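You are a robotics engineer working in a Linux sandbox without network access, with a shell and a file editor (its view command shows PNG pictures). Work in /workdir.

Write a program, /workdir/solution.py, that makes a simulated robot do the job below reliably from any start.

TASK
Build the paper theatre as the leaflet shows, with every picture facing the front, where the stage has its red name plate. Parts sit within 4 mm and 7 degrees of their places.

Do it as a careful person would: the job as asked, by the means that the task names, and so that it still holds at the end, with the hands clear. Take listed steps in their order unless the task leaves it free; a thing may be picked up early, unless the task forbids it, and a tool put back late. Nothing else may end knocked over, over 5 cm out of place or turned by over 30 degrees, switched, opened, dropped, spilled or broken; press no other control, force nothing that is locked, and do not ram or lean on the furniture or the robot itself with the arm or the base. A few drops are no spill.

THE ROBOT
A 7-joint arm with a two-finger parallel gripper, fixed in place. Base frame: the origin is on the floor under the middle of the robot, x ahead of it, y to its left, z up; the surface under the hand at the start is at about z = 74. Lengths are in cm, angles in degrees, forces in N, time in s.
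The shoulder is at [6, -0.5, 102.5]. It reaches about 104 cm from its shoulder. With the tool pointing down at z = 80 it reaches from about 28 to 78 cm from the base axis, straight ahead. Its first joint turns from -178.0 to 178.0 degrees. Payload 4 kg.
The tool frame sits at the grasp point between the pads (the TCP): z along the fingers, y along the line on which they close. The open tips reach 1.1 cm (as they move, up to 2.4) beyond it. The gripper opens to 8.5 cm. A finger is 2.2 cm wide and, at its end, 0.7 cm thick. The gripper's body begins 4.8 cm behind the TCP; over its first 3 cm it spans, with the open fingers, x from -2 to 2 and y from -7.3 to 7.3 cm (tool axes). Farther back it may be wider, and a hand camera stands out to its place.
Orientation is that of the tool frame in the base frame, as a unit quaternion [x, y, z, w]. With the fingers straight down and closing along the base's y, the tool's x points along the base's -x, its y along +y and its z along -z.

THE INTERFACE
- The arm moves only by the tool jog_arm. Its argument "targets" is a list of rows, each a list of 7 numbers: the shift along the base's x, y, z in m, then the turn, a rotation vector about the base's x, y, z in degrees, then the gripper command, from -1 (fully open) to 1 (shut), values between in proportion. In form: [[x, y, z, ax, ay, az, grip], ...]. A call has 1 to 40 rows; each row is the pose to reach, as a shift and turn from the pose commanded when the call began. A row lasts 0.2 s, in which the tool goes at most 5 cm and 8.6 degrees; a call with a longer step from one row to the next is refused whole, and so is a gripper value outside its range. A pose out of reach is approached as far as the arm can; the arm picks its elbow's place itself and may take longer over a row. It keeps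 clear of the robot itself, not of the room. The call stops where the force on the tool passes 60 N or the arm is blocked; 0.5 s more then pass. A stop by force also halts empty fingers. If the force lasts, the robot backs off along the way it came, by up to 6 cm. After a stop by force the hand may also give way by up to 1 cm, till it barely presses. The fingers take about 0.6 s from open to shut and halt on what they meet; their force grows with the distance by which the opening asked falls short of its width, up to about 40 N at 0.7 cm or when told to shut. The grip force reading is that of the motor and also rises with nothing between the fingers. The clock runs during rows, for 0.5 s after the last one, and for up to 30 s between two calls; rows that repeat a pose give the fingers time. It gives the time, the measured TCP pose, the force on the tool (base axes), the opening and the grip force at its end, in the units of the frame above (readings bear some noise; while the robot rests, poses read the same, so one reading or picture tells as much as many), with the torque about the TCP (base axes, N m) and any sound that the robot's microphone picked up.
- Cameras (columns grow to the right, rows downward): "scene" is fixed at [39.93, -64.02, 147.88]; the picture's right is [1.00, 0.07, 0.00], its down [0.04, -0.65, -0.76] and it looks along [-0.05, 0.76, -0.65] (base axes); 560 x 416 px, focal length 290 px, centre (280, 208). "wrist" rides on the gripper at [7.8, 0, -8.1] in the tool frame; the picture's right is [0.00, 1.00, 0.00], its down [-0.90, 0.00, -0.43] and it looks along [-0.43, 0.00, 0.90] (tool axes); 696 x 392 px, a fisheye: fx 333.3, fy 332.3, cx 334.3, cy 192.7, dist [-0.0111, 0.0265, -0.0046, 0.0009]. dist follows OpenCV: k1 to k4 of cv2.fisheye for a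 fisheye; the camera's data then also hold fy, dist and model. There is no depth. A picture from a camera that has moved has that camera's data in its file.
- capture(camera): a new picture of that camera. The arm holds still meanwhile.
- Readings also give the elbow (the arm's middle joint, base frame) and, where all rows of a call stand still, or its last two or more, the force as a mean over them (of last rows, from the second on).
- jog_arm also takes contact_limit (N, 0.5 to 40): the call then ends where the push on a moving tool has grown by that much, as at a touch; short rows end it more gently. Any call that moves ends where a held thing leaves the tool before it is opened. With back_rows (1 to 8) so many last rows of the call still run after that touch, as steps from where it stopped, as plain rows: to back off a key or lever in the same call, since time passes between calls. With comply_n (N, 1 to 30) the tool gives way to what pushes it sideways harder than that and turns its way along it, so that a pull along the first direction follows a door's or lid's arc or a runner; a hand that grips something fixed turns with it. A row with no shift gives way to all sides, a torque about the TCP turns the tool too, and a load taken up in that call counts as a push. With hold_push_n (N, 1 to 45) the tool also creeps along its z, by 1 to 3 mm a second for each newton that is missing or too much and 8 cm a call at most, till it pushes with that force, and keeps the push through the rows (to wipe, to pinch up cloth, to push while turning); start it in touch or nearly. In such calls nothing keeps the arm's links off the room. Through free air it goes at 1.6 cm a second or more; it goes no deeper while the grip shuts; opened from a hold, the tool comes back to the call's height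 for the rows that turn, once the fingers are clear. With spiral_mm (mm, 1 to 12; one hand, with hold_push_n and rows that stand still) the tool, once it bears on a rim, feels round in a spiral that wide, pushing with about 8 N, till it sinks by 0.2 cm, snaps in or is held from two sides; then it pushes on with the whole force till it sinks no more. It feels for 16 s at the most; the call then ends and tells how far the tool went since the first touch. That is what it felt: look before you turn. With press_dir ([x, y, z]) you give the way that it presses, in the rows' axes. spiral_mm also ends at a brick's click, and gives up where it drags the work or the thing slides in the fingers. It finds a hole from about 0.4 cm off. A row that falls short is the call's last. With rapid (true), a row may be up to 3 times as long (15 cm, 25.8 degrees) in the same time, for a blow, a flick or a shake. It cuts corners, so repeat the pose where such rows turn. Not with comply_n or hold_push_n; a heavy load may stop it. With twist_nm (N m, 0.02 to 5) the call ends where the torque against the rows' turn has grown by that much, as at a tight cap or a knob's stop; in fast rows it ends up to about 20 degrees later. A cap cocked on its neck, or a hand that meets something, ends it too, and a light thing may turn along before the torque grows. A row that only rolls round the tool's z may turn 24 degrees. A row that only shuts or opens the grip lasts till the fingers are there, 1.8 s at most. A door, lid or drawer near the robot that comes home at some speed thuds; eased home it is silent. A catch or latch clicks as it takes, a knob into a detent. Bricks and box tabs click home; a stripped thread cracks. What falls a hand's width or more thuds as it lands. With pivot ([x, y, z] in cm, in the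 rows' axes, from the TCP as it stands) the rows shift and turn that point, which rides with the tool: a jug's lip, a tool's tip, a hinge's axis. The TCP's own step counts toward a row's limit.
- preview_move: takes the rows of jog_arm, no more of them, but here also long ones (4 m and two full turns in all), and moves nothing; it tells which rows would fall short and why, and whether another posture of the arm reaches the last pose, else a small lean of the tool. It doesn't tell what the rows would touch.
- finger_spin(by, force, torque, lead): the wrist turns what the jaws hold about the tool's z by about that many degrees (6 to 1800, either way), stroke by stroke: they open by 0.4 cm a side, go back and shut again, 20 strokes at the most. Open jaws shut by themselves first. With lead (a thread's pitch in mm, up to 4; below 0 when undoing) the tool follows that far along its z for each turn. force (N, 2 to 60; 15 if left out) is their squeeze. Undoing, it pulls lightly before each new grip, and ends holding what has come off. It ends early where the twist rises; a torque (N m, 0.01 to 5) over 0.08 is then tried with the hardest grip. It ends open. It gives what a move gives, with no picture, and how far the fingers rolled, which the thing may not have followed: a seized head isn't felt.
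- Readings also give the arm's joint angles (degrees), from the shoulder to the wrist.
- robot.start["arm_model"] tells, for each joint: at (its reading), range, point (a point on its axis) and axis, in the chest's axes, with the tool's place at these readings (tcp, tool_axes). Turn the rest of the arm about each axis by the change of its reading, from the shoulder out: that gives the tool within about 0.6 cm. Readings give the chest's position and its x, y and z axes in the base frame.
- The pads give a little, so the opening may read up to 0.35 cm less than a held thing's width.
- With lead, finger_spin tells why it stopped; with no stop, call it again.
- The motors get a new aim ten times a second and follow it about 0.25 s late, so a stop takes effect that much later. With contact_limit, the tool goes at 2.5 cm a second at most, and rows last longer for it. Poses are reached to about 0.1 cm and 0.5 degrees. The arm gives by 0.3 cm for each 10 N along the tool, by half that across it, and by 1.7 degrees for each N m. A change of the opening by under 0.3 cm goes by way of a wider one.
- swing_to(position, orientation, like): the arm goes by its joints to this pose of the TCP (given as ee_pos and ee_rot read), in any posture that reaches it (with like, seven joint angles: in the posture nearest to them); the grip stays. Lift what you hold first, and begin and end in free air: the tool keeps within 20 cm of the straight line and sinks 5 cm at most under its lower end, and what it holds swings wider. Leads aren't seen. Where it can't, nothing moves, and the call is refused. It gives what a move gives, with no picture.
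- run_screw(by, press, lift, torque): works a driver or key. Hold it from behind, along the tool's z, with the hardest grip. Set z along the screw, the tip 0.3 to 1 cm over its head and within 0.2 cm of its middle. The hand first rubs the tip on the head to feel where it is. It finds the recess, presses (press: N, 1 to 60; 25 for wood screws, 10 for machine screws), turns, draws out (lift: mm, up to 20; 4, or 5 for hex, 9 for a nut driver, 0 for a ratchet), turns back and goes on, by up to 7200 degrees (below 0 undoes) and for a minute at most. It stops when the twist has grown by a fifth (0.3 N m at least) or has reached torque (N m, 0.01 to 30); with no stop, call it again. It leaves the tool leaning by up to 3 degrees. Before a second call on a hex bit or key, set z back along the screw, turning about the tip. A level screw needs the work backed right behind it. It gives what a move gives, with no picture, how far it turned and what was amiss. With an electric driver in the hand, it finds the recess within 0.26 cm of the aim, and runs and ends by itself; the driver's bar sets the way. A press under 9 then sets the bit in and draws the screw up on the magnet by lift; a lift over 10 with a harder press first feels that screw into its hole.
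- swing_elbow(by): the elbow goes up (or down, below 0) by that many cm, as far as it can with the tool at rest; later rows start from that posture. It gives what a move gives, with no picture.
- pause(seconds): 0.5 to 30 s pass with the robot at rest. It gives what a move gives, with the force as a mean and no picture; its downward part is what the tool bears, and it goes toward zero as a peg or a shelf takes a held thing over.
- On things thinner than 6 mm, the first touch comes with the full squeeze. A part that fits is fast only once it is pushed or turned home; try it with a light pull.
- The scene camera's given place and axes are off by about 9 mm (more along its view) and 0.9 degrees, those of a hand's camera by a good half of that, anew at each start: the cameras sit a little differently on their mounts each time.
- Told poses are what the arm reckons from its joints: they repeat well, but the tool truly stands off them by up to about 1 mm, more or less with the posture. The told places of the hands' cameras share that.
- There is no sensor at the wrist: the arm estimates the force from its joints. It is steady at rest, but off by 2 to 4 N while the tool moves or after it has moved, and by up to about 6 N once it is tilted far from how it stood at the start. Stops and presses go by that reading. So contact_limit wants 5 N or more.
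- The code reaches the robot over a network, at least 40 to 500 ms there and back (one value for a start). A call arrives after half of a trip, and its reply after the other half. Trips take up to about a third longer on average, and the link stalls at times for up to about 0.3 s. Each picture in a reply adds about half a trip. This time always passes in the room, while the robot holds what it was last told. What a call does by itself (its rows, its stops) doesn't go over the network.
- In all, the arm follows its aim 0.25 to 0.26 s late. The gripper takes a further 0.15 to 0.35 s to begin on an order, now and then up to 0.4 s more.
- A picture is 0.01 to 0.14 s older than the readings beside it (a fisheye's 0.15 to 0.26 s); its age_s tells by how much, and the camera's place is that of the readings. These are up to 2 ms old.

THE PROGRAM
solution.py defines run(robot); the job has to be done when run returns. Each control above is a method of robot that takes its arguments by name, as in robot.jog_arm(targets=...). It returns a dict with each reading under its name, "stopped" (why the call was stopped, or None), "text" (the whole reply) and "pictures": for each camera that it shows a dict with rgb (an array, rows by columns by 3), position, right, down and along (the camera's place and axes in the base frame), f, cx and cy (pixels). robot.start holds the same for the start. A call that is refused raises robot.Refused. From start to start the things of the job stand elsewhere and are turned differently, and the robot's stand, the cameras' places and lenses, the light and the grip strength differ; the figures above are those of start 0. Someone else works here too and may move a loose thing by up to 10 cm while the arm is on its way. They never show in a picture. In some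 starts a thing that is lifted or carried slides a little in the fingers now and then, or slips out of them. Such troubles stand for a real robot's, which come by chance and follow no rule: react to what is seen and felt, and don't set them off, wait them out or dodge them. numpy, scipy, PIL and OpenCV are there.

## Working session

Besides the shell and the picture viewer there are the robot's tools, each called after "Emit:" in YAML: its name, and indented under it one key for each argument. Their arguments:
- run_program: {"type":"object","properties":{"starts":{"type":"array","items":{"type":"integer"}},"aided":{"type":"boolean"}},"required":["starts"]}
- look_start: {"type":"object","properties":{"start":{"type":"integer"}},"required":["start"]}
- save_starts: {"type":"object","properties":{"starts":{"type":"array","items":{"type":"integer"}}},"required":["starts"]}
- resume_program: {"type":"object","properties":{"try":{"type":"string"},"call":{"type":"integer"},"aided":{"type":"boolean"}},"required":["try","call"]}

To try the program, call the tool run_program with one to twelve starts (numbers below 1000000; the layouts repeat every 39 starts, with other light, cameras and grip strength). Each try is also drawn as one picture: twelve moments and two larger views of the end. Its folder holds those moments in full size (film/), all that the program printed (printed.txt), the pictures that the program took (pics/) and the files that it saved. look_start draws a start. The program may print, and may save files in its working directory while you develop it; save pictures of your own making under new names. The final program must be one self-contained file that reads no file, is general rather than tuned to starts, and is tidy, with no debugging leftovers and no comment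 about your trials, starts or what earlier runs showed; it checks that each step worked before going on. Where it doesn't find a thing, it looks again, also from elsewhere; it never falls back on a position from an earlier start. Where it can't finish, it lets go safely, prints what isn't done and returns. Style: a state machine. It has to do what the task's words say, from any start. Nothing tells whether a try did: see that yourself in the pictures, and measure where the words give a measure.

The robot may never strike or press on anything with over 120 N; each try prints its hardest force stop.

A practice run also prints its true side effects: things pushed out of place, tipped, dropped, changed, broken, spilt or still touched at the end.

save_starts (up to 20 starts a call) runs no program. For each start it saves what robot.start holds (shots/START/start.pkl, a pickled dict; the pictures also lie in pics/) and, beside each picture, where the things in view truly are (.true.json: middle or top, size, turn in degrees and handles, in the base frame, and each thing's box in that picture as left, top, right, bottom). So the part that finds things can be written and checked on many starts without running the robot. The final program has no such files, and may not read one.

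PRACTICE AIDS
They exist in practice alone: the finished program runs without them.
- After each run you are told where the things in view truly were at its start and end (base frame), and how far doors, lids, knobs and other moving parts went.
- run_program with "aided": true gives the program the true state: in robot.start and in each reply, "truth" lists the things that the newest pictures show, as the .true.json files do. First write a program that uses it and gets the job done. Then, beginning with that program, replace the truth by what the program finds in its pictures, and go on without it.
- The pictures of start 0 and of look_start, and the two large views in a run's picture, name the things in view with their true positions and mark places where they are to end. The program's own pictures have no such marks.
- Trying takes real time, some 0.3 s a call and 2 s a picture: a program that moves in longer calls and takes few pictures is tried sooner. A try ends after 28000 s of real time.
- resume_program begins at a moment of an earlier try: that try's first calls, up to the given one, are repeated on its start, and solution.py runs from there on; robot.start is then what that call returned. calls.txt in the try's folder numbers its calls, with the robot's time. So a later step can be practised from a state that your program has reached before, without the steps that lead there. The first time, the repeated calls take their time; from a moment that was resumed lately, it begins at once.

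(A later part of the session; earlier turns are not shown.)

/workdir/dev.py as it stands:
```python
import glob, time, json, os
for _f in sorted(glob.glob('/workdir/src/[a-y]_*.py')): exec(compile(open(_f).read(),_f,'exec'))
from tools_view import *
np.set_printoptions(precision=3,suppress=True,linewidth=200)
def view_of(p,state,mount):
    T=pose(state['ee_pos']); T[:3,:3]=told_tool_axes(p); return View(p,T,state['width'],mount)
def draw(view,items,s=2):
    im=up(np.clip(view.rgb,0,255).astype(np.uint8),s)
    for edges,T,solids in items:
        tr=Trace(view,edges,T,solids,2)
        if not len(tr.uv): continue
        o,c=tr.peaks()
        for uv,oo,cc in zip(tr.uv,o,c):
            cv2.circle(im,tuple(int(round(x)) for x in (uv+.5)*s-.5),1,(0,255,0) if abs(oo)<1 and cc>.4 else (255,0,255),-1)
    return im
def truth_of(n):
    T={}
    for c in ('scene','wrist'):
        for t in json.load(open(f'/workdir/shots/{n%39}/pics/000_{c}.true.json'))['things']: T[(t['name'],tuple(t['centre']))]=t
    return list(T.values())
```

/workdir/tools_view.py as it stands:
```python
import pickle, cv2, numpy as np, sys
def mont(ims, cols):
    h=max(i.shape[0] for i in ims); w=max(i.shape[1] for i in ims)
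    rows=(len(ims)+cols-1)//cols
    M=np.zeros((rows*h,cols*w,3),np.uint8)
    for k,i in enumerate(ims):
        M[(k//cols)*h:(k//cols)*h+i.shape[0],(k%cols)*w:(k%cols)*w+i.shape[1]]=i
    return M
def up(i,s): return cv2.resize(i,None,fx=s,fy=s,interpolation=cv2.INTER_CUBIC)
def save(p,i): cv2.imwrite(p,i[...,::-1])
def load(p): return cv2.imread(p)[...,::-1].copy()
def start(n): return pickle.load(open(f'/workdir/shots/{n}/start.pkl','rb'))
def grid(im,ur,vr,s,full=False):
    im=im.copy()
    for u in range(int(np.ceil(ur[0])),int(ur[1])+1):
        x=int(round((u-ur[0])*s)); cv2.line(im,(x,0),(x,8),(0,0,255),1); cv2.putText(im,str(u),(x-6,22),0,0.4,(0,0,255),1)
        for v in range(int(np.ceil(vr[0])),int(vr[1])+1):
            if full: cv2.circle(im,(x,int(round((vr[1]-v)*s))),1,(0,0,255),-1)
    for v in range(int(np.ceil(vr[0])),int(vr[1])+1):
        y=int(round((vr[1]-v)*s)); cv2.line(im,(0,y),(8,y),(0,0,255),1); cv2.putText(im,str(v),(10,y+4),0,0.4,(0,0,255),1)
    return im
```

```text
start 19: the program ran to its end; ended at 61 s after 37 calls; force stops 0; side effects: none; picture: runs/011_start19/film.png
truly, at the start (base frame, cm): theatre stage middle [58.0, 13.4, 75.3], turned 166.0 degrees; fountain figure middle [47.5, 41.0, 78.2], turned -90.0 degrees; armchair figure middle [47.5, 47.4, 78.0], turned -90.0 degrees; flower urn figure middle [53.5, 41.1, 78.0], turned -90.0 degrees; dancer figure middle [53.5, 47.4, 78.7], turned -90.0 degrees; footlight strip middle [59.5, 44.2, 76.7], turned -90.0 degrees; garden backdrop middle [66.0, -11.0, 81.2], turned -90.0 degrees; tree wing middle [52.6, -5.9, 81.0], turned -90.0 degrees; tree wing middle [52.6, -16.1, 81.0], turned -90.0 degrees; column wing middle [45.8, -5.3, 81.0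], turned -90.0 degrees; column wing middle [45.8, -16.7, 81.0], turned -90.0 degrees; stage arch middle [59.2, -11.0, 81.2], turned -90.0 degrees; roof beam middle [77.5, 44.2, 75.1], turned -55.0 degrees; roof beam middle [39.8, 30.5, 75.1], turned -174.0 degrees; roof crest middle [66.0, 40.0, 77.2], turned -90.0 degrees; figure board middle [56.0, 40.0, 74.9], turned -90.0 degrees
truly, at the end (base frame, cm): theatre stage middle [58.0, 13.4, 75.3], turned 166.0 degrees; fountain figure middle [47.5, 41.0, 78.2], turned -90.0 degrees; armchair figure middle [47.5, 47.4, 78.0], turned -90.0 degrees; flower urn figure middle [53.5, 41.1, 78.0], turned -90.0 degrees; dancer figure middle [53.5, 47.4, 78.7], turned -90.0 degrees; footlight strip middle [59.5, 44.2, 76.7], turned -90.0 degrees; garden backdrop middle [66.0, -11.0, 81.2], turned -90.0 degrees; tree wing middle [52.6, -5.9, 81.0], turned -90.0 degrees; tree wing middle [52.6, -16.1, 81.0], turned -90.0 degrees; column wing middle [45.8, -5.3, 81.0], turned -90.0 degrees; stage arch middle [59.2, -11.0, 81.2], turned -90.0 degrees; roof beam middle [77.5, 44.2, 75.1], turned -55.0 degrees; roof beam middle [39.8, 30.5, 75.1], turned -174.0 degrees; roof crest middle [66.0, 40.0, 77.2], turned -90.0 degrees; figure board middle [56.0, 40.0, 74.9], turned -90.0 degrees
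': [58.0, 13.4, 75.3], 'size': [20.8, 16.8, 2.6], 'yaw': 166.0, 'tilt': 0, 'foot_top_z': [74.0, 76.6]}, {'name': 'fountain figure', 'centre': [47.5, 41.0, 78.2], 'size': [4.1, 0.2, 6.9], 'yaw': -90.0, 'tilt': 0, 'foot_top_z': [74.8, 81.7]}, {'name': 'armchair figure', 'centre': [47.5, 47.4, 78.0], 'size': [4.1, 0.2, 6.4], 'yaw': -90.0, 'tilt': 0, 'foot_top_z': [74.8, 81.2]}, {'name': 'flower urn figure', 'centre': [53.5, 41.1, 78.0], 'size': [3.6, 0.2, 6.3], 'yaw': -90.0, 'tilt': 0, 'foot_top_z': [74.8, 81.1]}, {'name': 'dancer figure', 'centre': [53.5, 47.4, 78.7], 'size': [3.6, 0.2, 7.8], 'yaw': -90.0, 'tilt': 0, 'foot_top_z': [74.8, 82.6]}, {'name': 'footlight strip', 'centre': [59.5, 44.2, 76.7], 'size': [13.2, 0.2, 3.8], 'yaw': -90.0, 'tilt': 0, 'foot_top_z': [74.8, 78.5]}, {'name': 'garden backdrop', 'centre': [66.0, -11.0, 81.2], 'size': [19.0, 0.2, 12.8], 'yaw': -90.0, 'tilt': 1, 'foot_top_z': [74.8, 87.5]}, {'name': 'tree wing', 'centre': [52.6, -5.9, 81.0], 'size': [5.2, 0.2, 12.4], 'yaw': -90.0, 'tilt': 0, 'foot_top_z': [74.8, 87.1]}, {'name': 'tree wing', 'centre': [52.6, -16.1, 81.0], 'size': [5.2, 0.2, 12.4], 'yaw': -90.0, 'tilt': 0, 'foot_top_z': [74.8, 87.1]}, {'name': 'column wing', 'centre': [45.8, -5.3, 81.0], 'size': [4.0, 0.2, 12.4], 'yaw': -90.0, 'tilt': 0, 'foot_top_z': [74.8, 87.1]}, {'name': 'stage arch', 'centre': [59.2, -11.0, 81.2], 'size': [19.6, 0.2, 12.8], 'yaw': -90.0, 'tilt': 2, 'foot_top_z': [74.8, 87.5]}, {'name': 'roof beam', 'centre': [77.5, 44.2, 75.1], 'size': [1.2, 14.2, 2.2], 'yaw': -55.0, 'tilt': 0, 'foot_top_z': [74.0, 76.2]}, {'name': 'roof beam', 'centre': [39.8, 30.5, 75.1], 'size': [1.2, 14.2, 2.2], 'yaw': -174.0, 'tilt': 0, 'foot_top_z': [74.0, 76.2]}, {'name': 'roof crest', 'centre': [66.0, 40.0, 77.2], 'size': [18.8, 0.2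, 4.8], 'yaw': -90.0, 'tilt': 0, 'foot_top_z': [74.8, 79.6]}, {'name': 'leaflet', 'centre': [86.1, 10.8, 87.3], 'size': [42.0, 19.3, 26.5], 'yaw': -87.0, 'tilt': 0, 'foot_top_z': [74.0, 100.5]}, {'name': 'scenery board', 'centre': [56.0, -11.0, 74.9], 'size': [24.0, 26.0, 1.9], 'yaw': -90.0, 'tilt': 0, 'foot_top_z': [74.0, 75.9]}]}
{'name': 'roof beam', 'centre': [77.5, 44.2, 75.1], 'size': [1.2, 14.2, 2.2], 'yaw': -55.0, 'tilt': 0, 'foot_top_z': [74.0, 76.2]} 28 True [43.5, 70.4, 67.3, 28.0, -68.5, 70.3, 18.2]
{'name': 'roof beam', 'centre': [39.8, 30.5, 75.1], 'size': [1.2, 14.2, 2.2], 'yaw': -174.0, 'tilt': 0, 'foot_top_z': [74.0, 76.2]} 0 True [82.9, 41.4, 69.2, 97.3, -41.0, 70.9, 92.1]

start 20: the program ran to its end; ended at 66 s after 37 calls; force stops 0; side effects: none; picture: runs/011_start20/film.png
truly, at the start (base frame, cm): theatre stage middle [61.9, 19.8, 75.3], turned 1.0 degrees; fountain figure middle [52.5, 45.1, 78.2], turned -95.0 degrees; armchair figure middle [53.0, 51.5, 78.0], turned -95.0 degrees; flower urn figure middle [58.4, 44.6, 78.0], turned -95.0 degrees; dancer figure middle [59.0, 50.9, 78.7], turned -95.0 degrees; footlight strip middle [64.7, 47.2, 76.7], turned -95.0 degrees; garden backdrop middle [71.1, -4.6, 81.2], turned -89.0 degrees; tree wing middle [57.5, 0.2, 81.0], turned -89.0 degrees; tree wing middle [57.8, -10.0, 81.0], turned -89.0 degrees; column wing middle [50.7, 0.7, 81.0], turned -89.0 degrees; column wing middle [51.0, -10.7, 81.0], turned -89.0 degrees; stage arch middle [64.2, -4.7, 81.2], turned -89.0 degrees; roof beam middle [46.8, 44.2, 75.7], turned 18.0 degrees; roof beam middle [67.8, 43.3, 75.9], turned -14.0 degrees; roof crest middle [70.8, 42.5, 77.2], turned -95.0 degrees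; scenery board middle [61.0, -4.8, 74.9], turned -89.0 degrees
truly, at the end (base frame, cm): theatre stage middle [61.9, 19.8, 75.3], turned 1.0 degrees; fountain figure middle [52.5, 45.1, 78.2], turned -95.0 degrees; armchair figure middle [53.0, 51.5, 78.0], turned -95.0 degrees; flower urn figure middle [58.4, 44.6, 78.0], turned -95.0 degrees; dancer figure middle [59.0, 50.9, 78.7], turned -95.0 degrees; footlight strip middle [64.7, 47.2, 76.7], turned -95.0 degrees; garden backdrop middle [71.1, -4.6, 81.2], turned -89.0 degrees; tree wing middle [57.5, 0.2, 81.0], turned -89.0 degrees; tree wing middle [57.8, -10.0, 81.0], turned -89.0 degrees; column wing middle [50.7, 0.7, 81.0], turned -89.0 degrees; column wing middle [51.0, -10.7, 81.0], turned -89.0 degrees; stage arch middle [64.2, -4.7, 81.2], turned -89.0 degrees; roof beam middle [46.8, 44.2, 75.7], turned 18.0 degrees; roof beam middle [67.8, 43.3, 75.9], turned -14.0 degrees; roof crest middle [70.8, 42.5, 77.2], turned -95.0 degrees; figure board middle [60.8, 43.4, 74.9], turned -95.0 degrees
stage', 'centre': [61.9, 19.8, 75.3], 'size': [20.8, 16.8, 2.6], 'yaw': 1.0, 'tilt': 0, 'foot_top_z': [74.0, 76.6]}, {'name': 'fountain figure', 'centre': [52.5, 45.1, 78.2], 'size': [4.1, 0.2, 6.9], 'yaw': -95.0, 'tilt': 0, 'foot_top_z': [74.8, 81.7]}, {'name': 'armchair figure', 'centre': [53.0, 51.5, 78.0], 'size': [4.1, 0.2, 6.4], 'yaw': -95.0, 'tilt': 0, 'foot_top_z': [74.8, 81.2]}, {'name': 'flower urn figure', 'centre': [58.4, 44.6, 78.0], 'size': [3.6, 0.2, 6.3], 'yaw': -95.0, 'tilt': 0, 'foot_top_z': [74.8, 81.1]}, {'name': 'dancer figure', 'centre': [59.0, 50.9, 78.7], 'size': [3.6, 0.2, 7.8], 'yaw': -95.0, 'tilt': 0, 'foot_top_z': [74.8, 82.6]}, {'name': 'footlight strip', 'centre': [64.7, 47.2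, 76.7], 'size': [13.2, 0.2, 3.8], 'yaw': -95.0, 'tilt': 0, 'foot_top_z': [74.8, 78.5]}, {'name': 'garden backdrop', 'centre': [71.1, -4.6, 81.2], 'size': [19.0, 0.2, 12.8], 'yaw': -89.0, 'tilt': 1, 'foot_top_z': [74.8, 87.5]}, {'name': 'tree wing', 'centre': [57.5, 0.2, 81.0], 'size': [5.2, 0.2, 12.4], 'yaw': -89.0, 'tilt': 0, 'foot_top_z': [74.8, 87.1]}, {'name': 'tree wing', 'centre': [57.8, -10.0, 81.0], 'size': [5.2, 0.2, 12.4], 'yaw': -89.0, 'tilt': 0, 'foot_top_z': [74.8, 87.1]}, {'name': 'column wing', 'centre': [50.7, 0.7, 81.0], 'size': [4.0, 0.2, 12.4], 'yaw': -89.0, 'tilt': 0, 'foot_top_z': [74.8, 87.1]}, {'name': 'column wing', 'centre': [51.0, -10.7, 81.0], 'size': [4.0, 0.2, 12.4], 'yaw': -89.0, 'tilt': 0, 'foot_top_z': [74.8, 87.1]}, {'name': 'stage arch', 'centre': [64.2, -4.7, 81.2], 'size': [19.6, 0.2, 12.8], 'yaw': -89.0, 'tilt': 2, 'foot_top_z': [74.8, 87.5]}, {'name': 'roof beam', 'centre': [46.8, 44.2, 75.7], 'size': [1.2, 14.2, 2.2], 'yaw': 18.0, 'tilt': 11, 'foot_top_z': [74.0, 77.4]}, {'name': 'roof beam', 'centre': [67.8, 43.3, 75.9], 'size': [1.2, 14.2, 2.2], 'yaw': -14.0, 'tilt': 0, 'foot_top_z': [74.8, 77.0]}, {'name': 'roof crest', 'centre': [70.8, 42.5, 77.2], 'size': [18.8, 0.2, 4.8], 'yaw': -95.0, 'tilt': 0, 'foot_top_z': [74.8, 79.6]}, {'name': 'leaflet', 'centre': [88.7, 11.2, 87.3], 'size': [42.0, 19.3, 26.5], 'yaw': -94.0, 'tilt': 0, 'foot_top_z': [74.0, 100.5]}]}
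{'name': 'roof beam', 'centre': [46.8, 44.2, 75.7], 'size': [1.2, 14.2, 2.2], 'yaw': 18.0, 'tilt': 11, 'foot_top_z': [74.0, 77.4]} 0 True [46.9, 45.6, -0.4, 61.1, 0.2, 73.4, 60.8]
{'name': 'roof beam', 'centre': [67.8, 43.3, 75.9], 'size': [1.2, 14.2, 2.2], 'yaw': -14.0, 'tilt': 0, 'foot_top_z': [74.8, 77.0]} 14 True [36.1, 60.1, 5.0, 32.2, -4.7, 73.7, 42.6]

start 22: the program ran to its end; ended at 73 s after 37 calls; force stops 0; side effects: none; picture: runs/011_start22/film.png
truly, at the start (base frame, cm): theatre stage middle [61.0, 1.3, 75.3], turned -175.0 degrees; fountain figure middle [53.3, 28.9, 78.2], turned -90.0 degrees; armchair figure middle [53.3, 35.3, 78.0], turned -90.0 degrees; flower urn figure middle [59.3, 28.9, 78.0], turned -90.0 degrees; dancer figure middle [59.3, 35.2, 78.7], turned -90.0 degrees; footlight strip middle [65.3, 32.0, 76.7], turned -90.0 degrees; garden backdrop middle [71.2, -22.9, 81.2], turned -82.0 degrees; tree wing middle [57.1, -19.8, 81.0], turned -82.0 degrees; tree wing middle [58.6, -29.9, 81.0], turned -82.0 degrees; column wing middle [50.3, -20.1, 81.0], turned -82.0 degrees; column wing middle [51.9, -31.4, 81.0], turned -82.0 degrees; stage arch middle [64.4, -23.9, 81.2], turned -82.0 degrees; roof beam middle [58.2, 22.3, 75.9], turned -90.0 degrees; roof beam middle [58.2, 17.9, 75.9], turned -90.0 degrees; roof crest middle [71.8, 27.8, 77.2], turned -90.0 degrees; figure board middle [61.8, 27.8, 74.9], turned -90.0 degrees
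truly, at the end (base frame, cm): theatre stage middle [61.0, 1.3, 75.3], turned -175.0 degrees; fountain figure middle [53.3, 28.9, 78.2], turned -90.0 degrees; armchair figure middle [53.3, 35.3, 78.0], turned -90.0 degrees; flower urn figure middle [59.3, 28.9, 78.0], turned -90.0 degrees; dancer figure middle [59.3, 35.2, 78.7], turned -90.0 degrees; footlight strip middle [65.3, 32.0, 76.7], turned -90.0 degrees; garden backdrop middle [71.2, -22.9, 81.2], turned -82.0 degrees; tree wing middle [57.1, -19.8, 81.0], turned -82.0 degrees; tree wing middle [58.6, -29.9, 81.0], turned -82.0 degrees; column wing middle [50.3, -20.1, 81.0], turned -82.0 degrees; column wing middle [51.9, -31.4, 81.0], turned -82.0 degrees; stage arch middle [64.4, -23.9, 81.2], turned -82.0 degrees; roof beam middle [58.2, 22.3, 75.9], turned -90.0 degrees; roof beam middle [58.2, 17.9, 75.9], turned -90.0 degrees; roof crest middle [71.8, 27.8, 77.2], turned -90.0 degrees; figure board middle [61.8, 27.8, 74.9], turned -90.0 degrees
tre': [61.0, 1.3, 75.3], 'size': [20.8, 16.8, 2.6], 'yaw': -175.0, 'tilt': 0, 'foot_top_z': [74.0, 76.6]}, {'name': 'fountain figure', 'centre': [53.3, 28.9, 78.2], 'size': [4.1, 0.2, 6.9], 'yaw': -90.0, 'tilt': 0, 'foot_top_z': [74.8, 81.7]}, {'name': 'armchair figure', 'centre': [53.3, 35.3, 78.0], 'size': [4.1, 0.2, 6.4], 'yaw': -90.0, 'tilt': 0, 'foot_top_z': [74.8, 81.2]}, {'name': 'footlight strip', 'centre': [65.3, 32.0, 76.7], 'size': [13.2, 0.2, 3.8], 'yaw': -90.0, 'tilt': 0, 'foot_top_z': [74.8, 78.5]}, {'name': 'garden backdrop', 'centre': [71.2, -22.9, 81.2], 'size': [19.0, 0.2, 12.8], 'yaw': -82.0, 'tilt': 1, 'foot_top_z': [74.8, 87.5]}, {'name': 'tree wing', 'centre': [57.1, -19.8, 81.0], 'size': [5.2, 0.2, 12.4], 'yaw': -82.0, 'tilt': 0, 'foot_top_z':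 [74.8, 87.1]}, {'name': 'tree wing', 'centre': [58.6, -29.9, 81.0], 'size': [5.2, 0.2, 12.4], 'yaw': -82.0, 'tilt': 0, 'foot_top_z': [74.8, 87.1]}, {'name': 'column wing', 'centre': [50.3, -20.1, 81.0], 'size': [4.0, 0.2, 12.4], 'yaw': -82.0, 'tilt': 0, 'foot_top_z': [74.8, 87.1]}, {'name': 'column wing', 'centre': [51.9, -31.4, 81.0], 'size': [4.0, 0.2, 12.4], 'yaw': -82.0, 'tilt': 0, 'foot_top_z': [74.8, 87.1]}, {'name': 'stage arch', 'centre': [64.4, -23.9, 81.2], 'size': [19.6, 0.2, 12.8], 'yaw': -82.0, 'tilt': 2, 'foot_top_z': [74.8, 87.5]}, {'name': 'roof beam', 'centre': [58.2, 22.3, 75.9], 'size': [1.2, 14.2, 2.2], 'yaw': -90.0, 'tilt': 0, 'foot_top_z': [74.8, 77.0]}, {'name': 'roof beam', 'centre': [58.2, 17.9, 75.9], 'size': [1.2, 14.2, 2.2], 'yaw': -90.0, 'tilt': 0, 'foot_top_z': [74.8, 77.0]}, {'name': 'roof crest', 'centre': [71.8, 27.8, 77.2], 'size': [18.8, 0.2, 4.8], 'yaw': -90.0, 'tilt': 0, 'foot_top_z': [74.8, 79.6]}, {'name': 'leaflet', 'centre': [90.1, -0.7, 87.3], 'size': [42.0, 19.3, 26.5], 'yaw': -94.0, 'tilt': 0, 'foot_top_z': [74.0, 100.5]}, {'name': 'scenery board', 'centre': [61.2, -24.3, 74.9], 'size': [24.0, 26.0, 1.9], 'yaw': -82.0, 'tilt': 0, 'foot_top_z': [74.0, 75.9]}, {'name': 'figure board', 'centre': [61.8, 27.8, 74.9], 'size': [24.0, 26.0, 1.9], 'yaw': -90.0, 'tilt': 0, 'foot_top_z': [74.0, 75.9]}]}
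{'name': 'roof beam', 'centre': [58.2, 22.3, 75.9], 'size': [1.2, 14.2, 2.2], 'yaw': -90.0, 'tilt': 0, 'foot_top_z': [74.8, 77.0]} 0 True [34.9, 41.7, 23.1, 71.3, -16.2, 70.1, -11.6]
{'name': 'roof beam', 'centre': [58.2, 17.9, 75.9], 'size': [1.2, 14.2, 2.2], 'yaw': -90.0, 'tilt': 0, 'foot_top_z': [74.8, 77.0]} 0 True [31.7, 39.7, 23.9, 75.3, -16.3, 68.3, -6.8]

start 25: the program ran to its end; ended at 59 s after 37 calls; force stops 0; side effects: none; picture: runs/011_start25/film.png
truly, at the start (base frame, cm): theatre stage middle [56.2, -1.1, 75.3], turned -90.0 degrees; fountain figure middle [47.0, 26.0, 78.2], turned -89.0 degrees; armchair figure middle [46.9, 32.4, 78.0], turned -89.0 degrees; flower urn figure middle [53.0, 26.1, 78.0], turned -89.0 degrees; dancer figure middle [52.9, 32.5, 78.7], turned -89.0 degrees; footlight strip middle [58.9, 29.4, 76.7], turned -89.0 degrees; garden backdrop middle [66.9, -25.4, 81.2], turned -88.0 degrees; tree wing middle [53.3, -20.7, 81.0], turned -88.0 degrees; tree wing middle [53.6, -30.9, 81.0], turned -88.0 degrees; column wing middle [46.5, -20.3, 81.0], turned -88.0 degrees; column wing middle [46.9, -31.7, 81.0], turned -88.0 degrees; stage arch middle [60.0, -25.6, 81.2], turned -88.0 degrees; roof beam middle [44.8, 19.0, 75.9], turned 117.0 degrees; roof beam middle [47.4, 10.7, 74.6], turned -118.0 degrees; roof crest middle [65.5, 25.3, 77.2], turned -89.0 degrees; scenery board middle [56.9, -25.7, 74.9], turned -88.0 degrees
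truly, at the end (base frame, cm): theatre stage middle [56.2, -1.1, 75.3], turned -90.0 degrees; fountain figure middle [47.0, 26.0, 78.2], turned -89.0 degrees; armchair figure middle [46.9, 32.4, 78.0], turned -89.0 degrees; flower urn figure middle [53.0, 26.1, 78.0], turned -89.0 degrees; dancer figure middle [52.9, 32.5, 78.7], turned -89.0 degrees; footlight strip middle [58.9, 29.4, 76.7], turned -89.0 degrees; garden backdrop middle [66.9, -25.4, 81.2], turned -88.0 degrees; tree wing middle [53.3, -20.7, 81.0], turned -88.0 degrees; tree wing middle [53.6, -30.9, 81.0], turned -88.0 degrees; column wing middle [46.5, -20.3, 81.0], turned -88.0 degrees; column wing middle [46.9, -31.7, 81.0], turned -88.0 degrees; stage arch middle [60.0, -25.6, 81.2], turned -88.0 degrees; roof beam middle [44.8, 19.0, 75.9], turned 117.0 degrees; roof beam middle [47.4, 10.7, 74.6], turned -118.0 degrees; roof crest middle [65.5, 25.3, 77.2], turned -89.0 degrees; figure board middle [55.5, 25.1, 74.9], turned -89.0 degrees
': [56.2, -1.1, 75.3], 'size': [20.8, 16.8, 2.6], 'yaw': -90.0, 'tilt': 0, 'foot_top_z': [74.0, 76.6]}, {'name': 'fountain figure', 'centre': [47.0, 26.0, 78.2], 'size': [4.1, 0.2, 6.9], 'yaw': -89.0, 'tilt': 0, 'foot_top_z': [74.8, 81.7]}, {'name': 'armchair figure', 'centre': [46.9, 32.4, 78.0], 'size': [4.1, 0.2, 6.4], 'yaw': -89.0, 'tilt': 0, 'foot_top_z': [74.8, 81.2]}, {'name': 'flower urn figure', 'centre': [53.0, 26.1, 78.0], 'size': [3.6, 0.2, 6.3], 'yaw': -89.0, 'tilt': 0, 'foot_top_z': [74.8, 81.1]}, {'name': 'dancer figure', 'centre': [52.9, 32.5, 78.7], 'size': [3.6, 0.2, 7.8], 'yaw': -89.0, 'tilt': 0, 'foot_top_z': [74.8, 82.6]}, {'name': 'footlight strip', 'centre': [58.9, 29.4, 76.7], 'size': [13.2, 0.2, 3.8], 'yaw': -89.0, 'tilt': 0, 'foot_top_z':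 [74.8, 78.5]}, {'name': 'garden backdrop', 'centre': [66.9, -25.4, 81.2], 'size': [19.0, 0.2, 12.8], 'yaw': -88.0, 'tilt': 1, 'foot_top_z': [74.8, 87.5]}, {'name': 'tree wing', 'centre': [53.3, -20.7, 81.0], 'size': [5.2, 0.2, 12.4], 'yaw': -88.0, 'tilt': 0, 'foot_top_z': [74.8, 87.1]}, {'name': 'tree wing', 'centre': [53.6, -30.9, 81.0], 'size': [5.2, 0.2, 12.4], 'yaw': -88.0, 'tilt': 0, 'foot_top_z': [74.8, 87.1]}, {'name': 'column wing', 'centre': [46.5, -20.3, 81.0], 'size': [4.0, 0.2, 12.4], 'yaw': -88.0, 'tilt': 0, 'foot_top_z': [74.8, 87.1]}, {'name': 'column wing', 'centre': [46.9, -31.7, 81.0], 'size': [4.0, 0.2, 12.4], 'yaw': -88.0, 'tilt': 0, 'foot_top_z': [74.8, 87.1]}, {'name': 'stage arch', 'centre': [60.0, -25.6, 81.2], 'size': [19.6, 0.2, 12.8], 'yaw': -88.0, 'tilt': 2, 'foot_top_z': [74.8, 87.5]}, {'name': 'roof beam', 'centre': [44.8, 19.0, 75.9], 'size': [1.2, 14.2, 2.2], 'yaw': 117.0, 'tilt': 0, 'foot_top_z': [74.8, 77.0]}, {'name': 'roof beam', 'centre': [47.4, 10.7, 74.6], 'size': [1.2, 14.2, 2.2], 'yaw': -118.0, 'tilt': 90, 'foot_top_z': [74.0, 75.2]}, {'name': 'roof crest', 'centre': [65.5, 25.3, 77.2], 'size': [18.8, 0.2, 4.8], 'yaw': -89.0, 'tilt': 0, 'foot_top_z': [74.8, 79.6]}, {'name': 'leaflet', 'centre': [84.3, -1.8, 87.3], 'size': [42.0, 19.3, 26.5], 'yaw': -95.0, 'tilt': 0, 'foot_top_z': [74.0, 100.5]}]}
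{'name': 'roof beam', 'centre': [44.8, 19.0, 75.9], 'size': [1.2, 14.2, 2.2], 'yaw': 117.0, 'tilt': 0, 'foot_top_z': [74.8, 77.0]} 0 True [33.0, 24.6, 9.6, 100.2, -4.5, 55.9, 5.4]
{'name': 'roof beam', 'centre': [47.4, 10.7, 74.6], 'size': [1.2, 14.2, 2.2], 'yaw': -118.0, 'tilt': 90, 'foot_top_z': [74.0, 75.2]} 0 True [29.4, 24.4, 21.1, 101.5, -10.3, 56.1, -32.0]

start 28: the program ran to its end; ended at 61 s after 37 calls; force stops 0; side effects: none; picture: runs/011_start28/film.png
truly, at the start (base frame, cm): theatre stage middle [37.1, 23.0, 75.3], turned -45.0 degrees; fountain figure middle [16.9, 40.5, 78.2], turned -40.0 degrees; armchair figure middle [11.9, 44.6, 78.0], turned -40.0 degrees; flower urn figure middle [20.7, 45.1, 78.0], turned -40.0 degrees; dancer figure middle [15.7, 49.2, 78.7], turned -40.0 degrees; footlight strip middle [22.0, 51.8, 76.7], turned -40.0 degrees; garden backdrop middle [68.6, 17.7, 81.2], turned -45.0 degrees; tree wing middle [55.5, 11.8, 81.0], turned -45.0 degrees; tree wing middle [62.7, 4.6, 81.0], turned -45.0 degrees; column wing middle [50.3, 7.4, 81.0], turned -45.0 degrees; column wing middle [58.3, -0.6, 81.0], turned -45.0 degrees; stage arch middle [63.8, 12.9, 81.2], turned -45.0 degrees; roof beam middle [30.9, 69.0, 75.1], turned 30.0 degrees; roof beam middle [52.7, 29.9, 75.1], turned 82.0 degrees; roof crest middle [29.4, 54.1, 77.2], turned -40.0 degrees; scenery board middle [61.5, 10.6, 74.9], turned -45.0 degrees
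truly, at the end (base frame, cm): theatre stage middle [37.1, 23.0, 75.3], turned -45.0 degrees; fountain figure middle [16.9, 40.5, 78.2], turned -40.0 degrees; armchair figure middle [11.9, 44.6, 78.0], turned -40.0 degrees; flower urn figure middle [20.7, 45.1, 78.0], turned -40.0 degrees; dancer figure middle [15.7, 49.2, 78.7], turned -40.0 degrees; footlight strip middle [22.0, 51.8, 76.7], turned -40.0 degrees; garden backdrop middle [68.6, 17.7, 81.2], turned -45.0 degrees; tree wing middle [55.5, 11.8, 81.0], turned -45.0 degrees; tree wing middle [62.7, 4.6, 81.0], turned -45.0 degrees; column wing middle [50.3, 7.4, 81.0], turned -45.0 degrees; column wing middle [58.3, -0.6, 81.0], turned -45.0 degrees; stage arch middle [63.8, 12.9, 81.2], turned -45.0 degrees; roof beam middle [30.9, 69.0, 75.1], turned 30.0 degrees; roof beam middle [52.7, 29.9, 75.1], turned 82.0 degrees; roof crest middle [29.4, 54.1, 77.2], turned -40.0 degrees; leaflet middle [58.8, 54.0, 87.3], turned -45.0 degrees
re': [37.1, 23.0, 75.3], 'size': [20.8, 16.8, 2.6], 'yaw': -45.0, 'tilt': 0, 'foot_top_z': [74.0, 76.6]}, {'name': 'fountain figure', 'centre': [16.9, 40.5, 78.2], 'size': [4.1, 0.2, 6.9], 'yaw': -40.0, 'tilt': 0, 'foot_top_z': [74.8, 81.7]}, {'name': 'armchair figure', 'centre': [11.9, 44.6, 78.0], 'size': [4.1, 0.2, 6.4], 'yaw': -40.0, 'tilt': 0, 'foot_top_z': [74.8, 81.2]}, {'name': 'dancer figure', 'centre': [15.7, 49.2, 78.7], 'size': [3.6, 0.2, 7.8], 'yaw': -40.0, 'tilt': 0, 'foot_top_z': [74.8, 82.6]}, {'name': 'footlight strip', 'centre': [22.0, 51.8, 76.7], 'size': [13.2, 0.2, 3.8], 'yaw': -40.0, 'tilt': 0, 'foot_top_z': [74.8, 78.5]}, {'name': 'garden backdrop', 'centre': [68.6, 17.7, 81.2], 'size': [19.0, 0.2, 12.8], 'yaw': -45.0, 'tilt': 1, 'foot_top_z': [74.8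, 87.5]}, {'name': 'tree wing', 'centre': [55.5, 11.8, 81.0], 'size': [5.2, 0.2, 12.4], 'yaw': -45.0, 'tilt': 0, 'foot_top_z': [74.8, 87.1]}, {'name': 'column wing', 'centre': [50.3, 7.4, 81.0], 'size': [4.0, 0.2, 12.4], 'yaw': -45.0, 'tilt': 0, 'foot_top_z': [74.8, 87.1]}, {'name': 'column wing', 'centre': [58.3, -0.6, 81.0], 'size': [4.0, 0.2, 12.4], 'yaw': -45.0, 'tilt': 0, 'foot_top_z': [74.8, 87.1]}, {'name': 'stage arch', 'centre': [63.8, 12.9, 81.2], 'size': [19.6, 0.2, 12.8], 'yaw': -45.0, 'tilt': 2, 'foot_top_z': [74.8, 87.5]}, {'name': 'roof beam', 'centre': [30.9, 69.0, 75.1], 'size': [1.2, 14.2, 2.2], 'yaw': 30.0, 'tilt': 0, 'foot_top_z': [74.0, 76.2]}, {'name': 'roof beam', 'centre': [52.7, 29.9, 75.1], 'size': [1.2, 14.2, 2.2], 'yaw': 82.0, 'tilt': 0, 'foot_top_z': [74.0, 76.2]}, {'name': 'roof crest', 'centre': [29.4, 54.1, 77.2], 'size': [18.8, 0.2, 4.8], 'yaw': -40.0, 'tilt': 0, 'foot_top_z': [74.8, 79.6]}, {'name': 'scenery board', 'centre': [61.5, 10.6, 74.9], 'size': [24.0, 26.0, 1.9], 'yaw': -45.0, 'tilt': 0, 'foot_top_z': [74.0, 75.9]}, {'name': 'figure board', 'centre': [23.0, 46.4, 74.9], 'size': [24.0, 26.0, 1.9], 'yaw': -40.0, 'tilt': 0, 'foot_top_z': [74.0, 75.9]}, {'name': 'leaflet', 'centre': [58.8, 54.0, 87.3], 'size': [42.0, 19.3, 26.5], 'yaw': -45.0, 'tilt': 0, 'foot_top_z': [74.0, 100.5]}]}
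{'name': 'roof beam', 'centre': [30.9, 69.0, 75.1], 'size': [1.2, 14.2, 2.2], 'yaw': 30.0, 'tilt': 0, 'foot_top_z': [74.0, 76.2]} 10 False [175.3, -44.4, 91.0, 96.4, -134.6, -82.6, 73.9]
{'name': 'roof beam', 'centre': [52.7, 29.9, 75.1], 'size': [1.2, 14.2, 2.2], 'yaw': 82.0, 'tilt': 0, 'foot_top_z': [74.0, 76.2]} 0 False [175.6, -51.3, 91.1, 88.0, -127.9, -88.6, 81.8]

start 35: the program ran to its end; ended at 72 s after 37 calls; force stops 0; side effects: none; picture: runs/011_start35/film.png
truly, at the start (base frame, cm): theatre stage middle [53.4, 4.7, 75.3], turned -96.0 degrees; fountain figure middle [40.8, 30.9, 78.2], turned -91.0 degrees; armchair figure middle [40.8, 37.3, 78.0], turned -91.0 degrees; flower urn figure middle [46.8, 30.8, 78.0], turned -91.0 degrees; dancer figure middle [46.8, 37.2, 78.7], turned -91.0 degrees; footlight strip middle [52.8, 33.9, 76.7], turned -91.0 degrees; garden backdrop middle [61.1, -21.0, 81.2], turned -90.0 degrees; tree wing middle [47.6, -15.9, 81.0], turned -90.0 degrees; tree wing middle [47.6, -26.1, 81.0], turned -90.0 degrees; column wing middle [40.8, -15.3, 81.0], turned -90.0 degrees; column wing middle [40.8, -26.7, 81.0], turned -90.0 degrees; stage arch middle [54.2, -21.0, 81.2], turned -90.0 degrees; roof beam middle [44.1, 26.0, 75.9], turned -91.0 degrees; roof beam middle [37.7, 14.6, 75.6], turned -179.0 degrees; roof crest middle [59.2, 29.7, 77.2], turned -91.0 degrees; leaflet middle [76.8, 1.4, 87.3], turned -93.0 degrees
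truly, at the end (base frame, cm): theatre stage middle [53.4, 4.7, 75.3], turned -96.0 degrees; fountain figure middle [40.8, 30.9, 78.2], turned -91.0 degrees; armchair figure middle [40.8, 37.3, 78.0], turned -91.0 degrees; flower urn figure middle [46.8, 30.8, 78.0], turned -91.0 degrees; dancer figure middle [46.8, 37.2, 78.7], turned -91.0 degrees; footlight strip middle [52.8, 33.9, 76.7], turned -91.0 degrees; garden backdrop middle [61.1, -21.0, 81.2], turned -90.0 degrees; tree wing middle [47.6, -15.9, 81.0], turned -90.0 degrees; tree wing middle [47.6, -26.1, 81.0], turned -90.0 degrees; column wing middle [40.8, -15.3, 81.0], turned -90.0 degrees; column wing middle [40.8, -26.7, 81.0], turned -90.0 degrees; stage arch middle [54.2, -21.0, 81.2], turned -90.0 degrees; roof beam middle [44.1, 26.0, 75.9], turned -91.0 degrees; roof beam middle [37.7, 14.6, 75.6], turned -179.0 degrees; roof crest middle [59.2, 29.7, 77.2], turned -91.0 degrees; figure board middle [49.2, 29.8, 74.9], turned -91.0 degrees
: [53.4, 4.7, 75.3], 'size': [20.8, 16.8, 2.6], 'yaw': -96.0, 'tilt': 0, 'foot_top_z': [74.0, 76.6]}, {'name': 'fountain figure', 'centre': [40.8, 30.9, 78.2], 'size': [4.1, 0.2, 6.9], 'yaw': -91.0, 'tilt': 0, 'foot_top_z': [74.8, 81.7]}, {'name': 'armchair figure', 'centre': [40.8, 37.3, 78.0], 'size': [4.1, 0.2, 6.4], 'yaw': -91.0, 'tilt': 0, 'foot_top_z': [74.8, 81.2]}, {'name': 'flower urn figure', 'centre': [46.8, 30.8, 78.0], 'size': [3.6, 0.2, 6.3], 'yaw': -91.0, 'tilt': 0, 'foot_top_z': [74.8, 81.1]}, {'name': 'dancer figure', 'centre': [46.8, 37.2, 78.7], 'size': [3.6, 0.2, 7.8], 'yaw': -91.0, 'tilt': 0, 'foot_top_z': [74.8, 82.6]}, {'name': 'footlight strip', 'centre': [52.8, 33.9, 76.7], 'size': [13.2, 0.2, 3.8], 'yaw': -91.0, 'tilt': 0, 'foot_top_z':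 [74.8, 78.5]}, {'name': 'garden backdrop', 'centre': [61.1, -21.0, 81.2], 'size': [19.0, 0.2, 12.8], 'yaw': -90.0, 'tilt': 1, 'foot_top_z': [74.8, 87.5]}, {'name': 'tree wing', 'centre': [47.6, -15.9, 81.0], 'size': [5.2, 0.2, 12.4], 'yaw': -90.0, 'tilt': 0, 'foot_top_z': [74.8, 87.1]}, {'name': 'tree wing', 'centre': [47.6, -26.1, 81.0], 'size': [5.2, 0.2, 12.4], 'yaw': -90.0, 'tilt': 0, 'foot_top_z': [74.8, 87.1]}, {'name': 'column wing', 'centre': [40.8, -15.3, 81.0], 'size': [4.0, 0.2, 12.4], 'yaw': -90.0, 'tilt': 0, 'foot_top_z': [74.8, 87.1]}, {'name': 'column wing', 'centre': [40.8, -26.7, 81.0], 'size': [4.0, 0.2, 12.4], 'yaw': -90.0, 'tilt': 0, 'foot_top_z': [74.8, 87.1]}, {'name': 'stage arch', 'centre': [54.2, -21.0, 81.2], 'size': [19.6, 0.2, 12.8], 'yaw': -90.0, 'tilt': 2, 'foot_top_z': [74.8, 87.5]}, {'name': 'roof beam', 'centre': [44.1, 26.0, 75.9], 'size': [1.2, 14.2, 2.2], 'yaw': -91.0, 'tilt': 0, 'foot_top_z': [74.8, 77.0]}, {'name': 'roof beam', 'centre': [37.7, 14.6, 75.6], 'size': [1.2, 14.2, 2.2], 'yaw': -179.0, 'tilt': 4, 'foot_top_z': [74.0, 77.3]}, {'name': 'roof crest', 'centre': [59.2, 29.7, 77.2], 'size': [18.8, 0.2, 4.8], 'yaw': -91.0, 'tilt': 0, 'foot_top_z': [74.8, 79.6]}, {'name': 'leaflet', 'centre': [76.8, 1.4, 87.3], 'size': [42.0, 19.3, 26.5], 'yaw': -93.0, 'tilt': 0, 'foot_top_z': [74.0, 100.5]}]}
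{'name': 'roof beam', 'centre': [44.1, 26.0, 75.9], 'size': [1.2, 14.2, 2.2], 'yaw': -91.0, 'tilt': 0, 'foot_top_z': [74.8, 77.0]} 0 True [171.0, -48.7, 104.8, 96.1, 48.9, 75.0, -76.9]
{'name': 'roof beam', 'centre': [37.7, 14.6, 75.6], 'size': [1.2, 14.2, 2.2], 'yaw': -179.0, 'tilt': 4, 'foot_top_z': [74.0, 77.3]} 0 True [151.4, -62.7, 74.8, 116.6, 59.0, 90.1, -1.0]

start 49: the program ran to its end; ended at 70 s after 37 calls; force stops 0; side effects: none; picture: runs/011_start49/film.png
truly, at the start (base frame, cm): theatre stage middle [60.2, 19.9, 75.3], turned -163.0 degrees; fountain figure middle [52.3, 48.4, 78.2], turned -88.0 degrees; armchair figure middle [52.0, 54.8, 78.0], turned -88.0 degrees; flower urn figure middle [58.2, 48.6, 78.0], turned -88.0 degrees; dancer figure middle [58.0, 55.0, 78.7], turned -88.0 degrees; footlight strip middle [64.1, 52.0, 76.7], turned -88.0 degrees; garden backdrop middle [69.2, -4.8, 81.2], turned -89.0 degrees; tree wing middle [55.7, 0.2, 81.0], turned -89.0 degrees; tree wing middle [55.8, -10.0, 81.0], turned -89.0 degrees; column wing middle [48.9, 0.8, 81.0], turned -90.0 degrees; column wing middle [49.0, -10.6, 81.0], turned -89.0 degrees; stage arch middle [62.3, -4.8, 81.2], turned -89.0 degrees; roof beam middle [46.2, 43.7, 74.6], turned 178.0 degrees; roof beam middle [61.6, 45.8, 75.9], turned 178.0 degrees; roof crest middle [70.8, 48.0, 77.2], turned -88.0 degrees; scenery board middle [59.1, -4.8, 74.9], turned -89.0 degrees
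truly, at the end (base frame, cm): theatre stage middle [60.2, 19.9, 75.3], turned -163.0 degrees; fountain figure middle [52.3, 48.4, 78.2], turned -88.0 degrees; armchair figure middle [52.0, 54.8, 78.0], turned -88.0 degrees; flower urn figure middle [58.2, 48.6, 78.0], turned -88.0 degrees; dancer figure middle [58.0, 55.0, 78.7], turned -88.0 degrees; footlight strip middle [64.1, 52.0, 76.7], turned -88.0 degrees; garden backdrop middle [69.2, -4.8, 81.2], turned -89.0 degrees; tree wing middle [55.7, 0.2, 81.0], turned -89.0 degrees; tree wing middle [55.8, -10.0, 81.0], turned -89.0 degrees; column wing middle [48.9, 0.8, 81.0], turned -90.0 degrees; column wing middle [49.0, -10.6, 81.0], turned -89.0 degrees; stage arch middle [62.3, -4.8, 81.2], turned -89.0 degrees; roof beam middle [46.2, 43.7, 74.6], turned 178.0 degrees; roof beam middle [61.6, 45.8, 75.9], turned 178.0 degrees; roof crest middle [70.8, 48.0, 77.2], turned -88.0 degrees; figure board middle [60.8, 47.7, 74.9], turned -88.0 degrees
e', 'centre': [60.2, 19.9, 75.3], 'size': [20.8, 16.8, 2.6], 'yaw': -163.0, 'tilt': 0, 'foot_top_z': [74.0, 76.6]}, {'name': 'fountain figure', 'centre': [52.3, 48.4, 78.2], 'size': [4.1, 0.2, 6.9], 'yaw': -88.0, 'tilt': 0, 'foot_top_z': [74.8, 81.7]}, {'name': 'armchair figure', 'centre': [52.0, 54.8, 78.0], 'size': [4.1, 0.2, 6.4], 'yaw': -88.0, 'tilt': 0, 'foot_top_z': [74.8, 81.2]}, {'name': 'flower urn figure', 'centre': [58.2, 48.6, 78.0], 'size': [3.6, 0.2, 6.3], 'yaw': -88.0, 'tilt': 0, 'foot_top_z': [74.8, 81.1]}, {'name': 'dancer figure', 'centre': [58.0, 55.0, 78.7], 'size': [3.6, 0.2, 7.8], 'yaw': -88.0, 'tilt': 0, 'foot_top_z': [74.8, 82.6]}, {'name': 'footlight strip', 'centre': [64.1, 52.0, 76.7], 'size': [13.2, 0.2, 3.8], 'yaw': -88.0, 'tilt': 0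, 'foot_top_z': [74.8, 78.5]}, {'name': 'garden backdrop', 'centre': [69.2, -4.8, 81.2], 'size': [19.0, 0.2, 12.8], 'yaw': -89.0, 'tilt': 1, 'foot_top_z': [74.8, 87.5]}, {'name': 'tree wing', 'centre': [55.7, 0.2, 81.0], 'size': [5.2, 0.2, 12.4], 'yaw': -89.0, 'tilt': 0, 'foot_top_z': [74.8, 87.1]}, {'name': 'tree wing', 'centre': [55.8, -10.0, 81.0], 'size': [5.2, 0.2, 12.4], 'yaw': -89.0, 'tilt': 0, 'foot_top_z': [74.8, 87.1]}, {'name': 'column wing', 'centre': [48.9, 0.8, 81.0], 'size': [4.0, 0.2, 12.4], 'yaw': -90.0, 'tilt': 0, 'foot_top_z': [74.8, 87.1]}, {'name': 'column wing', 'centre': [49.0, -10.6, 81.0], 'size': [4.0, 0.2, 12.4], 'yaw': -89.0, 'tilt': 0, 'foot_top_z': [74.8, 87.1]}, {'name': 'stage arch', 'centre': [62.3, -4.8, 81.2], 'size': [19.6, 0.2, 12.8], 'yaw': -89.0, 'tilt': 2, 'foot_top_z': [74.8, 87.5]}, {'name': 'roof beam', 'centre': [46.2, 43.7, 74.6], 'size': [1.2, 14.2, 2.2], 'yaw': 178.0, 'tilt': 90, 'foot_top_z': [74.0, 75.2]}, {'name': 'roof beam', 'centre': [61.6, 45.8, 75.9], 'size': [1.2, 14.2, 2.2], 'yaw': 178.0, 'tilt': 0, 'foot_top_z': [74.8, 77.0]}, {'name': 'roof crest', 'centre': [70.8, 48.0, 77.2], 'size': [18.8, 0.2, 4.8], 'yaw': -88.0, 'tilt': 0, 'foot_top_z': [74.8, 79.6]}, {'name': 'leaflet', 'centre': [90.9, 17.3, 87.3], 'size': [42.0, 19.3, 26.5], 'yaw': -88.0, 'tilt': 0, 'foot_top_z': [74.0, 100.5]}]}
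{'name': 'roof beam', 'centre': [46.2, 43.7, 74.6], 'size': [1.2, 14.2, 2.2], 'yaw': 178.0, 'tilt': 90, 'foot_top_z': [74.0, 75.2]} 0 True [47.2, 44.5, -0.3, 63.2, 0.4, 72.4, 40.6]
{'name': 'roof beam', 'centre': [61.6, 45.8, 75.9], 'size': [1.2, 14.2, 2.2], 'yaw': 178.0, 'tilt': 0, 'foot_top_z': [74.8, 77.0]} 8 True [39.2, 60.0, -0.6, 31.5, 0.6, 80.7, 48.6]
```

```bash
cd /workdir; python3 - <<'E'
from dev import *
for n in (28,35,19):
    L=pickle.load(open(f'runs/011_start{n}/log.pkl','rb'))
    print(n,start(n)['joint angles'])
    for r in L: print('  ',r['tag'],r['state']['joint angles'],r['state']['elbow'],r['state'].get("joints allow a turn about the tool's z of"))
E
grep -o "^{'stopped.*'truth'" runs/011_start35/printed.txt | cut -c1-1200; grep -o "^{'.*'truth'" runs/011_start28/printed.txt | cut -c1-1200
```

```text
28 [128.1, -49.4, 75.9, 93.2, 48.1, 98.5, 130.2]
   survey [112.9, 1.0, 55.5, 91.4, -2.1, 63.2, 2.8] [6.19, 1.5, 144.51] [180.0, -170.0]
   survey [97.4, 5.9, 72.5, 91.2, -10.6, 59.6, 10.7] [6.32, 4.99, 144.32] [70.0, -170.0]
   survey [72.0, 9.0, 80.4, 90.9, -16.2, 60.7, 15.9] [9.18, 6.5, 143.9] [230.0, -170.0]
   survey [46.0, 10.9, 84.3, 90.9, -20.0, 61.5, 19.2] [12.79, 5.41, 143.7] [230.0, -170.0]
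   survey [154.7, -12.9, 148.9, 121.2, -7.3, -17.3, 13.5] [14.89, -2.29, 143.6] [310.0, -90.0]
   cal [164.1, -41.1, 99.8, 109.3, -136.4, -69.3, 92.3] [32.49, -6.19, 134.61] [290.0, -110.0]
   cal [167.4, -32.8, 111.2, 109.4, -144.9, -62.5, 11.4] [28.09, -3.5, 138.21] [200.0, -200.0]
   cal [171.3, -28.1, 120.5, 109.2, -151.9, -59.0, -161.1] [25.3, -1.4, 139.9] [20.0, -360.0]
   cal [163.7, -43.6, 96.7, 109.2, -134.1, -71.6, -90.3] [33.7, -6.79, 133.39] [110.0, -290.0]
   cal [169.2, -50.2, 107.5, 116.1, -123.2, -60.8, -98.0] [37.61, -4.59, 129.9] [90.0, -290.0]
   cal [169.8, -81.0, 75.7, 116.4, -104.6, -98.7, 153.8] [47.0, -6.32, 109.7] [360.0, -20.0]
   cal [167.8, -71.5, 85.0, 116.4, -108.9, -86.3, 67.6] [45.0, -7.3, 116.51] [270.0, -110.0]
   cal [167.2, -59.8, 96.5, 116.7, -115.2, -71.7, -15.9] [41.42, -6.7, 124.19] [180.0, -200.0]
   beam [175.3, -44.4, 91.0, 96.4, -134.6, -82.6, 73.9] [34.98, -1.21, 133.01] [250.0, -100.0]
   beam [175.6, -51.3, 91.1, 88.0, -127.9, -88.6, 81.8] [38.39, -1.31, 129.29] [260.0, -90.0]
35 [54.1, 35.0, 92.4, 88.8, -35.1, 92.2, -142.9]
   survey [135.6, 0.6, 78.6, 92.0, -2.0, 62.8, 3.6] [5.99, 1.49, 144.5] [90.0, -170.0]
   survey [142.6, -8.0, 103.0, 91.5, 10.8, 58.8, -6.8] [10.9, -2.1, 144.2] [170.0, -230.0]
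   survey [119.7, -6.3, 111.5, 91.3, 7.7, 58.3, -3.8] [9.2, -2.8, 144.4] [170.0, -230.0]
   survey [100.5, -5.3, 121.4, 90.9, 5.0, 58.1, -1.5] [8.11, -3.01, 144.41] [170.0, -230.0]
   survey [146.8, -14.1, 138.6, 121.7, -17.0, -18.7, 24.0] [15.1, -4.0, 143.39] [310.0, -120.0]
   cal [157.0, -33.9, 139.1, 91.7, 23.9, 63.5, -62.5] [27.9, -7.49, 137.59] [120.0, -280.0]
   cal [159.7, -32.6, 143.6, 91.7, 21.1, 62.7, -150.3] [27.51, -6.21, 138.11] [30.0, -360.0]
   cal [142.6, -53.4, 98.9, 92.4, 53.4, 81.2, 2.1] [33.29, -19.31, 128.11] [210.0, -190.0]
   cal [142.9, -64.9, 84.2, 92.1, 64.4, 94.4, 83.8] [36.91, -21.9, 120.88] [300.0, -100.0]
   cal [143.1, -72.4, 90.0, 98.6, 72.4, 87.4, 79.7] [38.61, -22.99, 115.81] [300.0, -100.0]
   cal [143.6, -63.0, 101.6, 98.8, 64.3, 75.8, -5.2] [36.73, -20.99, 122.08] [210.0, -190.0]
   cal [147.7, -51.9, 117.8, 98.8, 51.5, 62.7, -86.0] [34.5, -16.2, 128.91] [120.0, -280.0]
   cal [157.2, -42.3, 138.7, 98.6, 34.4, 52.3, -161.8] [32.49, -9.3, 133.91] [30.0, -360.0]
   beam [171.0, -48.7, 104.8, 96.1, 48.9, 75.0, -76.9] [37.01, -3.6, 130.7] [110.0, -270.0]
   beam [151.4, -62.7, 74.8, 116.6, 59.0, 90.1, -1.0] [39.1, -16.9, 122.29] [230.0, -190.0]
19 [65.8, 13.5, -1.0, 94.8, 0.2, 71.7, 113.1]
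   survey [64.8, 1.7, 5.9, 90.2, -0.9, 63.0, 1.1] [7.1, 1.0, 144.5] [170.0, -170.0]
   survey [49.2, 3.3, 17.3, 90.4, -2.0, 58.5, 2.5] [8.1, 1.58, 144.51] [180.0, -170.0]
   survey [38.4, 3.7, 38.1, 90.4, -5.4, 58.9, 5.8] [8.91, 1.4, 144.4] [180.0, -170.0]
   survey [21.2, 4.6, 48.7, 90.3, -6.3, 58.9, 6.5] [9.9, 0.72, 144.41] [230.0, -170.0]
   survey [43.1, 14.2, 46.1, 121.3, -145.5, 20.7, 141.5] [14.29, 6.81, 143.21] [350.0, -120.0]
   cal [51.0, 60.3, 87.3, 78.9, -60.3, 93.1, -2.0] [30.1, 27.89, 122.79] [180.0, -260.0]
   cal [50.9, 65.5, 95.4, 78.9, -66.8, 99.6, -89.0] [31.3, 29.09, 119.41] [90.0, -350.0]
   cal [46.9, 49.1, 66.6, 78.5, -44.6, 80.6, 78.9] [28.71, 22.91, 129.59] [270.0, -170.0]
   cal [38.6, 41.2, 45.0, 78.5, -29.4, 72.1, 158.3] [28.4, 16.9, 133.82] [360.0, -80.0]
   cal [37.8, 47.6, 42.5, 85.0, -34.9, 61.0, 162.6] [31.2, 18.61, 130.51] [360.0, -80.0]
   cal [46.3, 55.6, 62.6, 85.3, -50.9, 70.6, 83.4] [30.78, 24.69, 125.8] [270.0, -170.0]
   cal [50.2, 63.3, 76.7, 85.9, -62.1, 80.1, 0.1] [30.99, 28.4, 120.9] [180.0, -260.0]
   cal [51.6, 70.4, 87.4, 85.6, -70.2, 89.0, -86.7] [31.68, 30.53, 115.97] [90.0, -350.0]
   beam [43.5, 70.4, 67.3, 28.0, -68.5, 70.3, 18.2] [35.59, 26.71, 115.99] [190.0, -160.0]
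   beam [82.9, 41.4, 69.2, 97.3, -41.0, 70.9, 92.1] [10.48, 27.91, 133.58] [290.0, -180.0]
{'stopped': None, 'text': 'would fall short: row 4 (row 4: joint 1 at its end (1 is at the shoulder); short by 24.8 cm and 1.0 degrees; no clear posture reaches the last pose from here)', 'would fall short': 'row 4 (row 4: joint 1 at its end (1 is at the shoulder); short by 24.8 cm and 1.0 degrees; no clear posture reaches the last pose from here)', 'truth'
{'stopped': None, 'text': 'would fall short: row 1, 2, 3, 4, 5, 6 (row 1: joint 1 at its end (1 is at the shoulder); short by 5.3 cm and 22.0 degrees; no clear posture reaches the last pose from here)', 'would fall short': 'row 1, 2, 3, 4, 5, 6 (row 1: joint 1 at its end (1 is at the shoulder); short by 5.3 cm and 22.0 degrees; no clear posture reaches the last pose from here)', 'truth'
```

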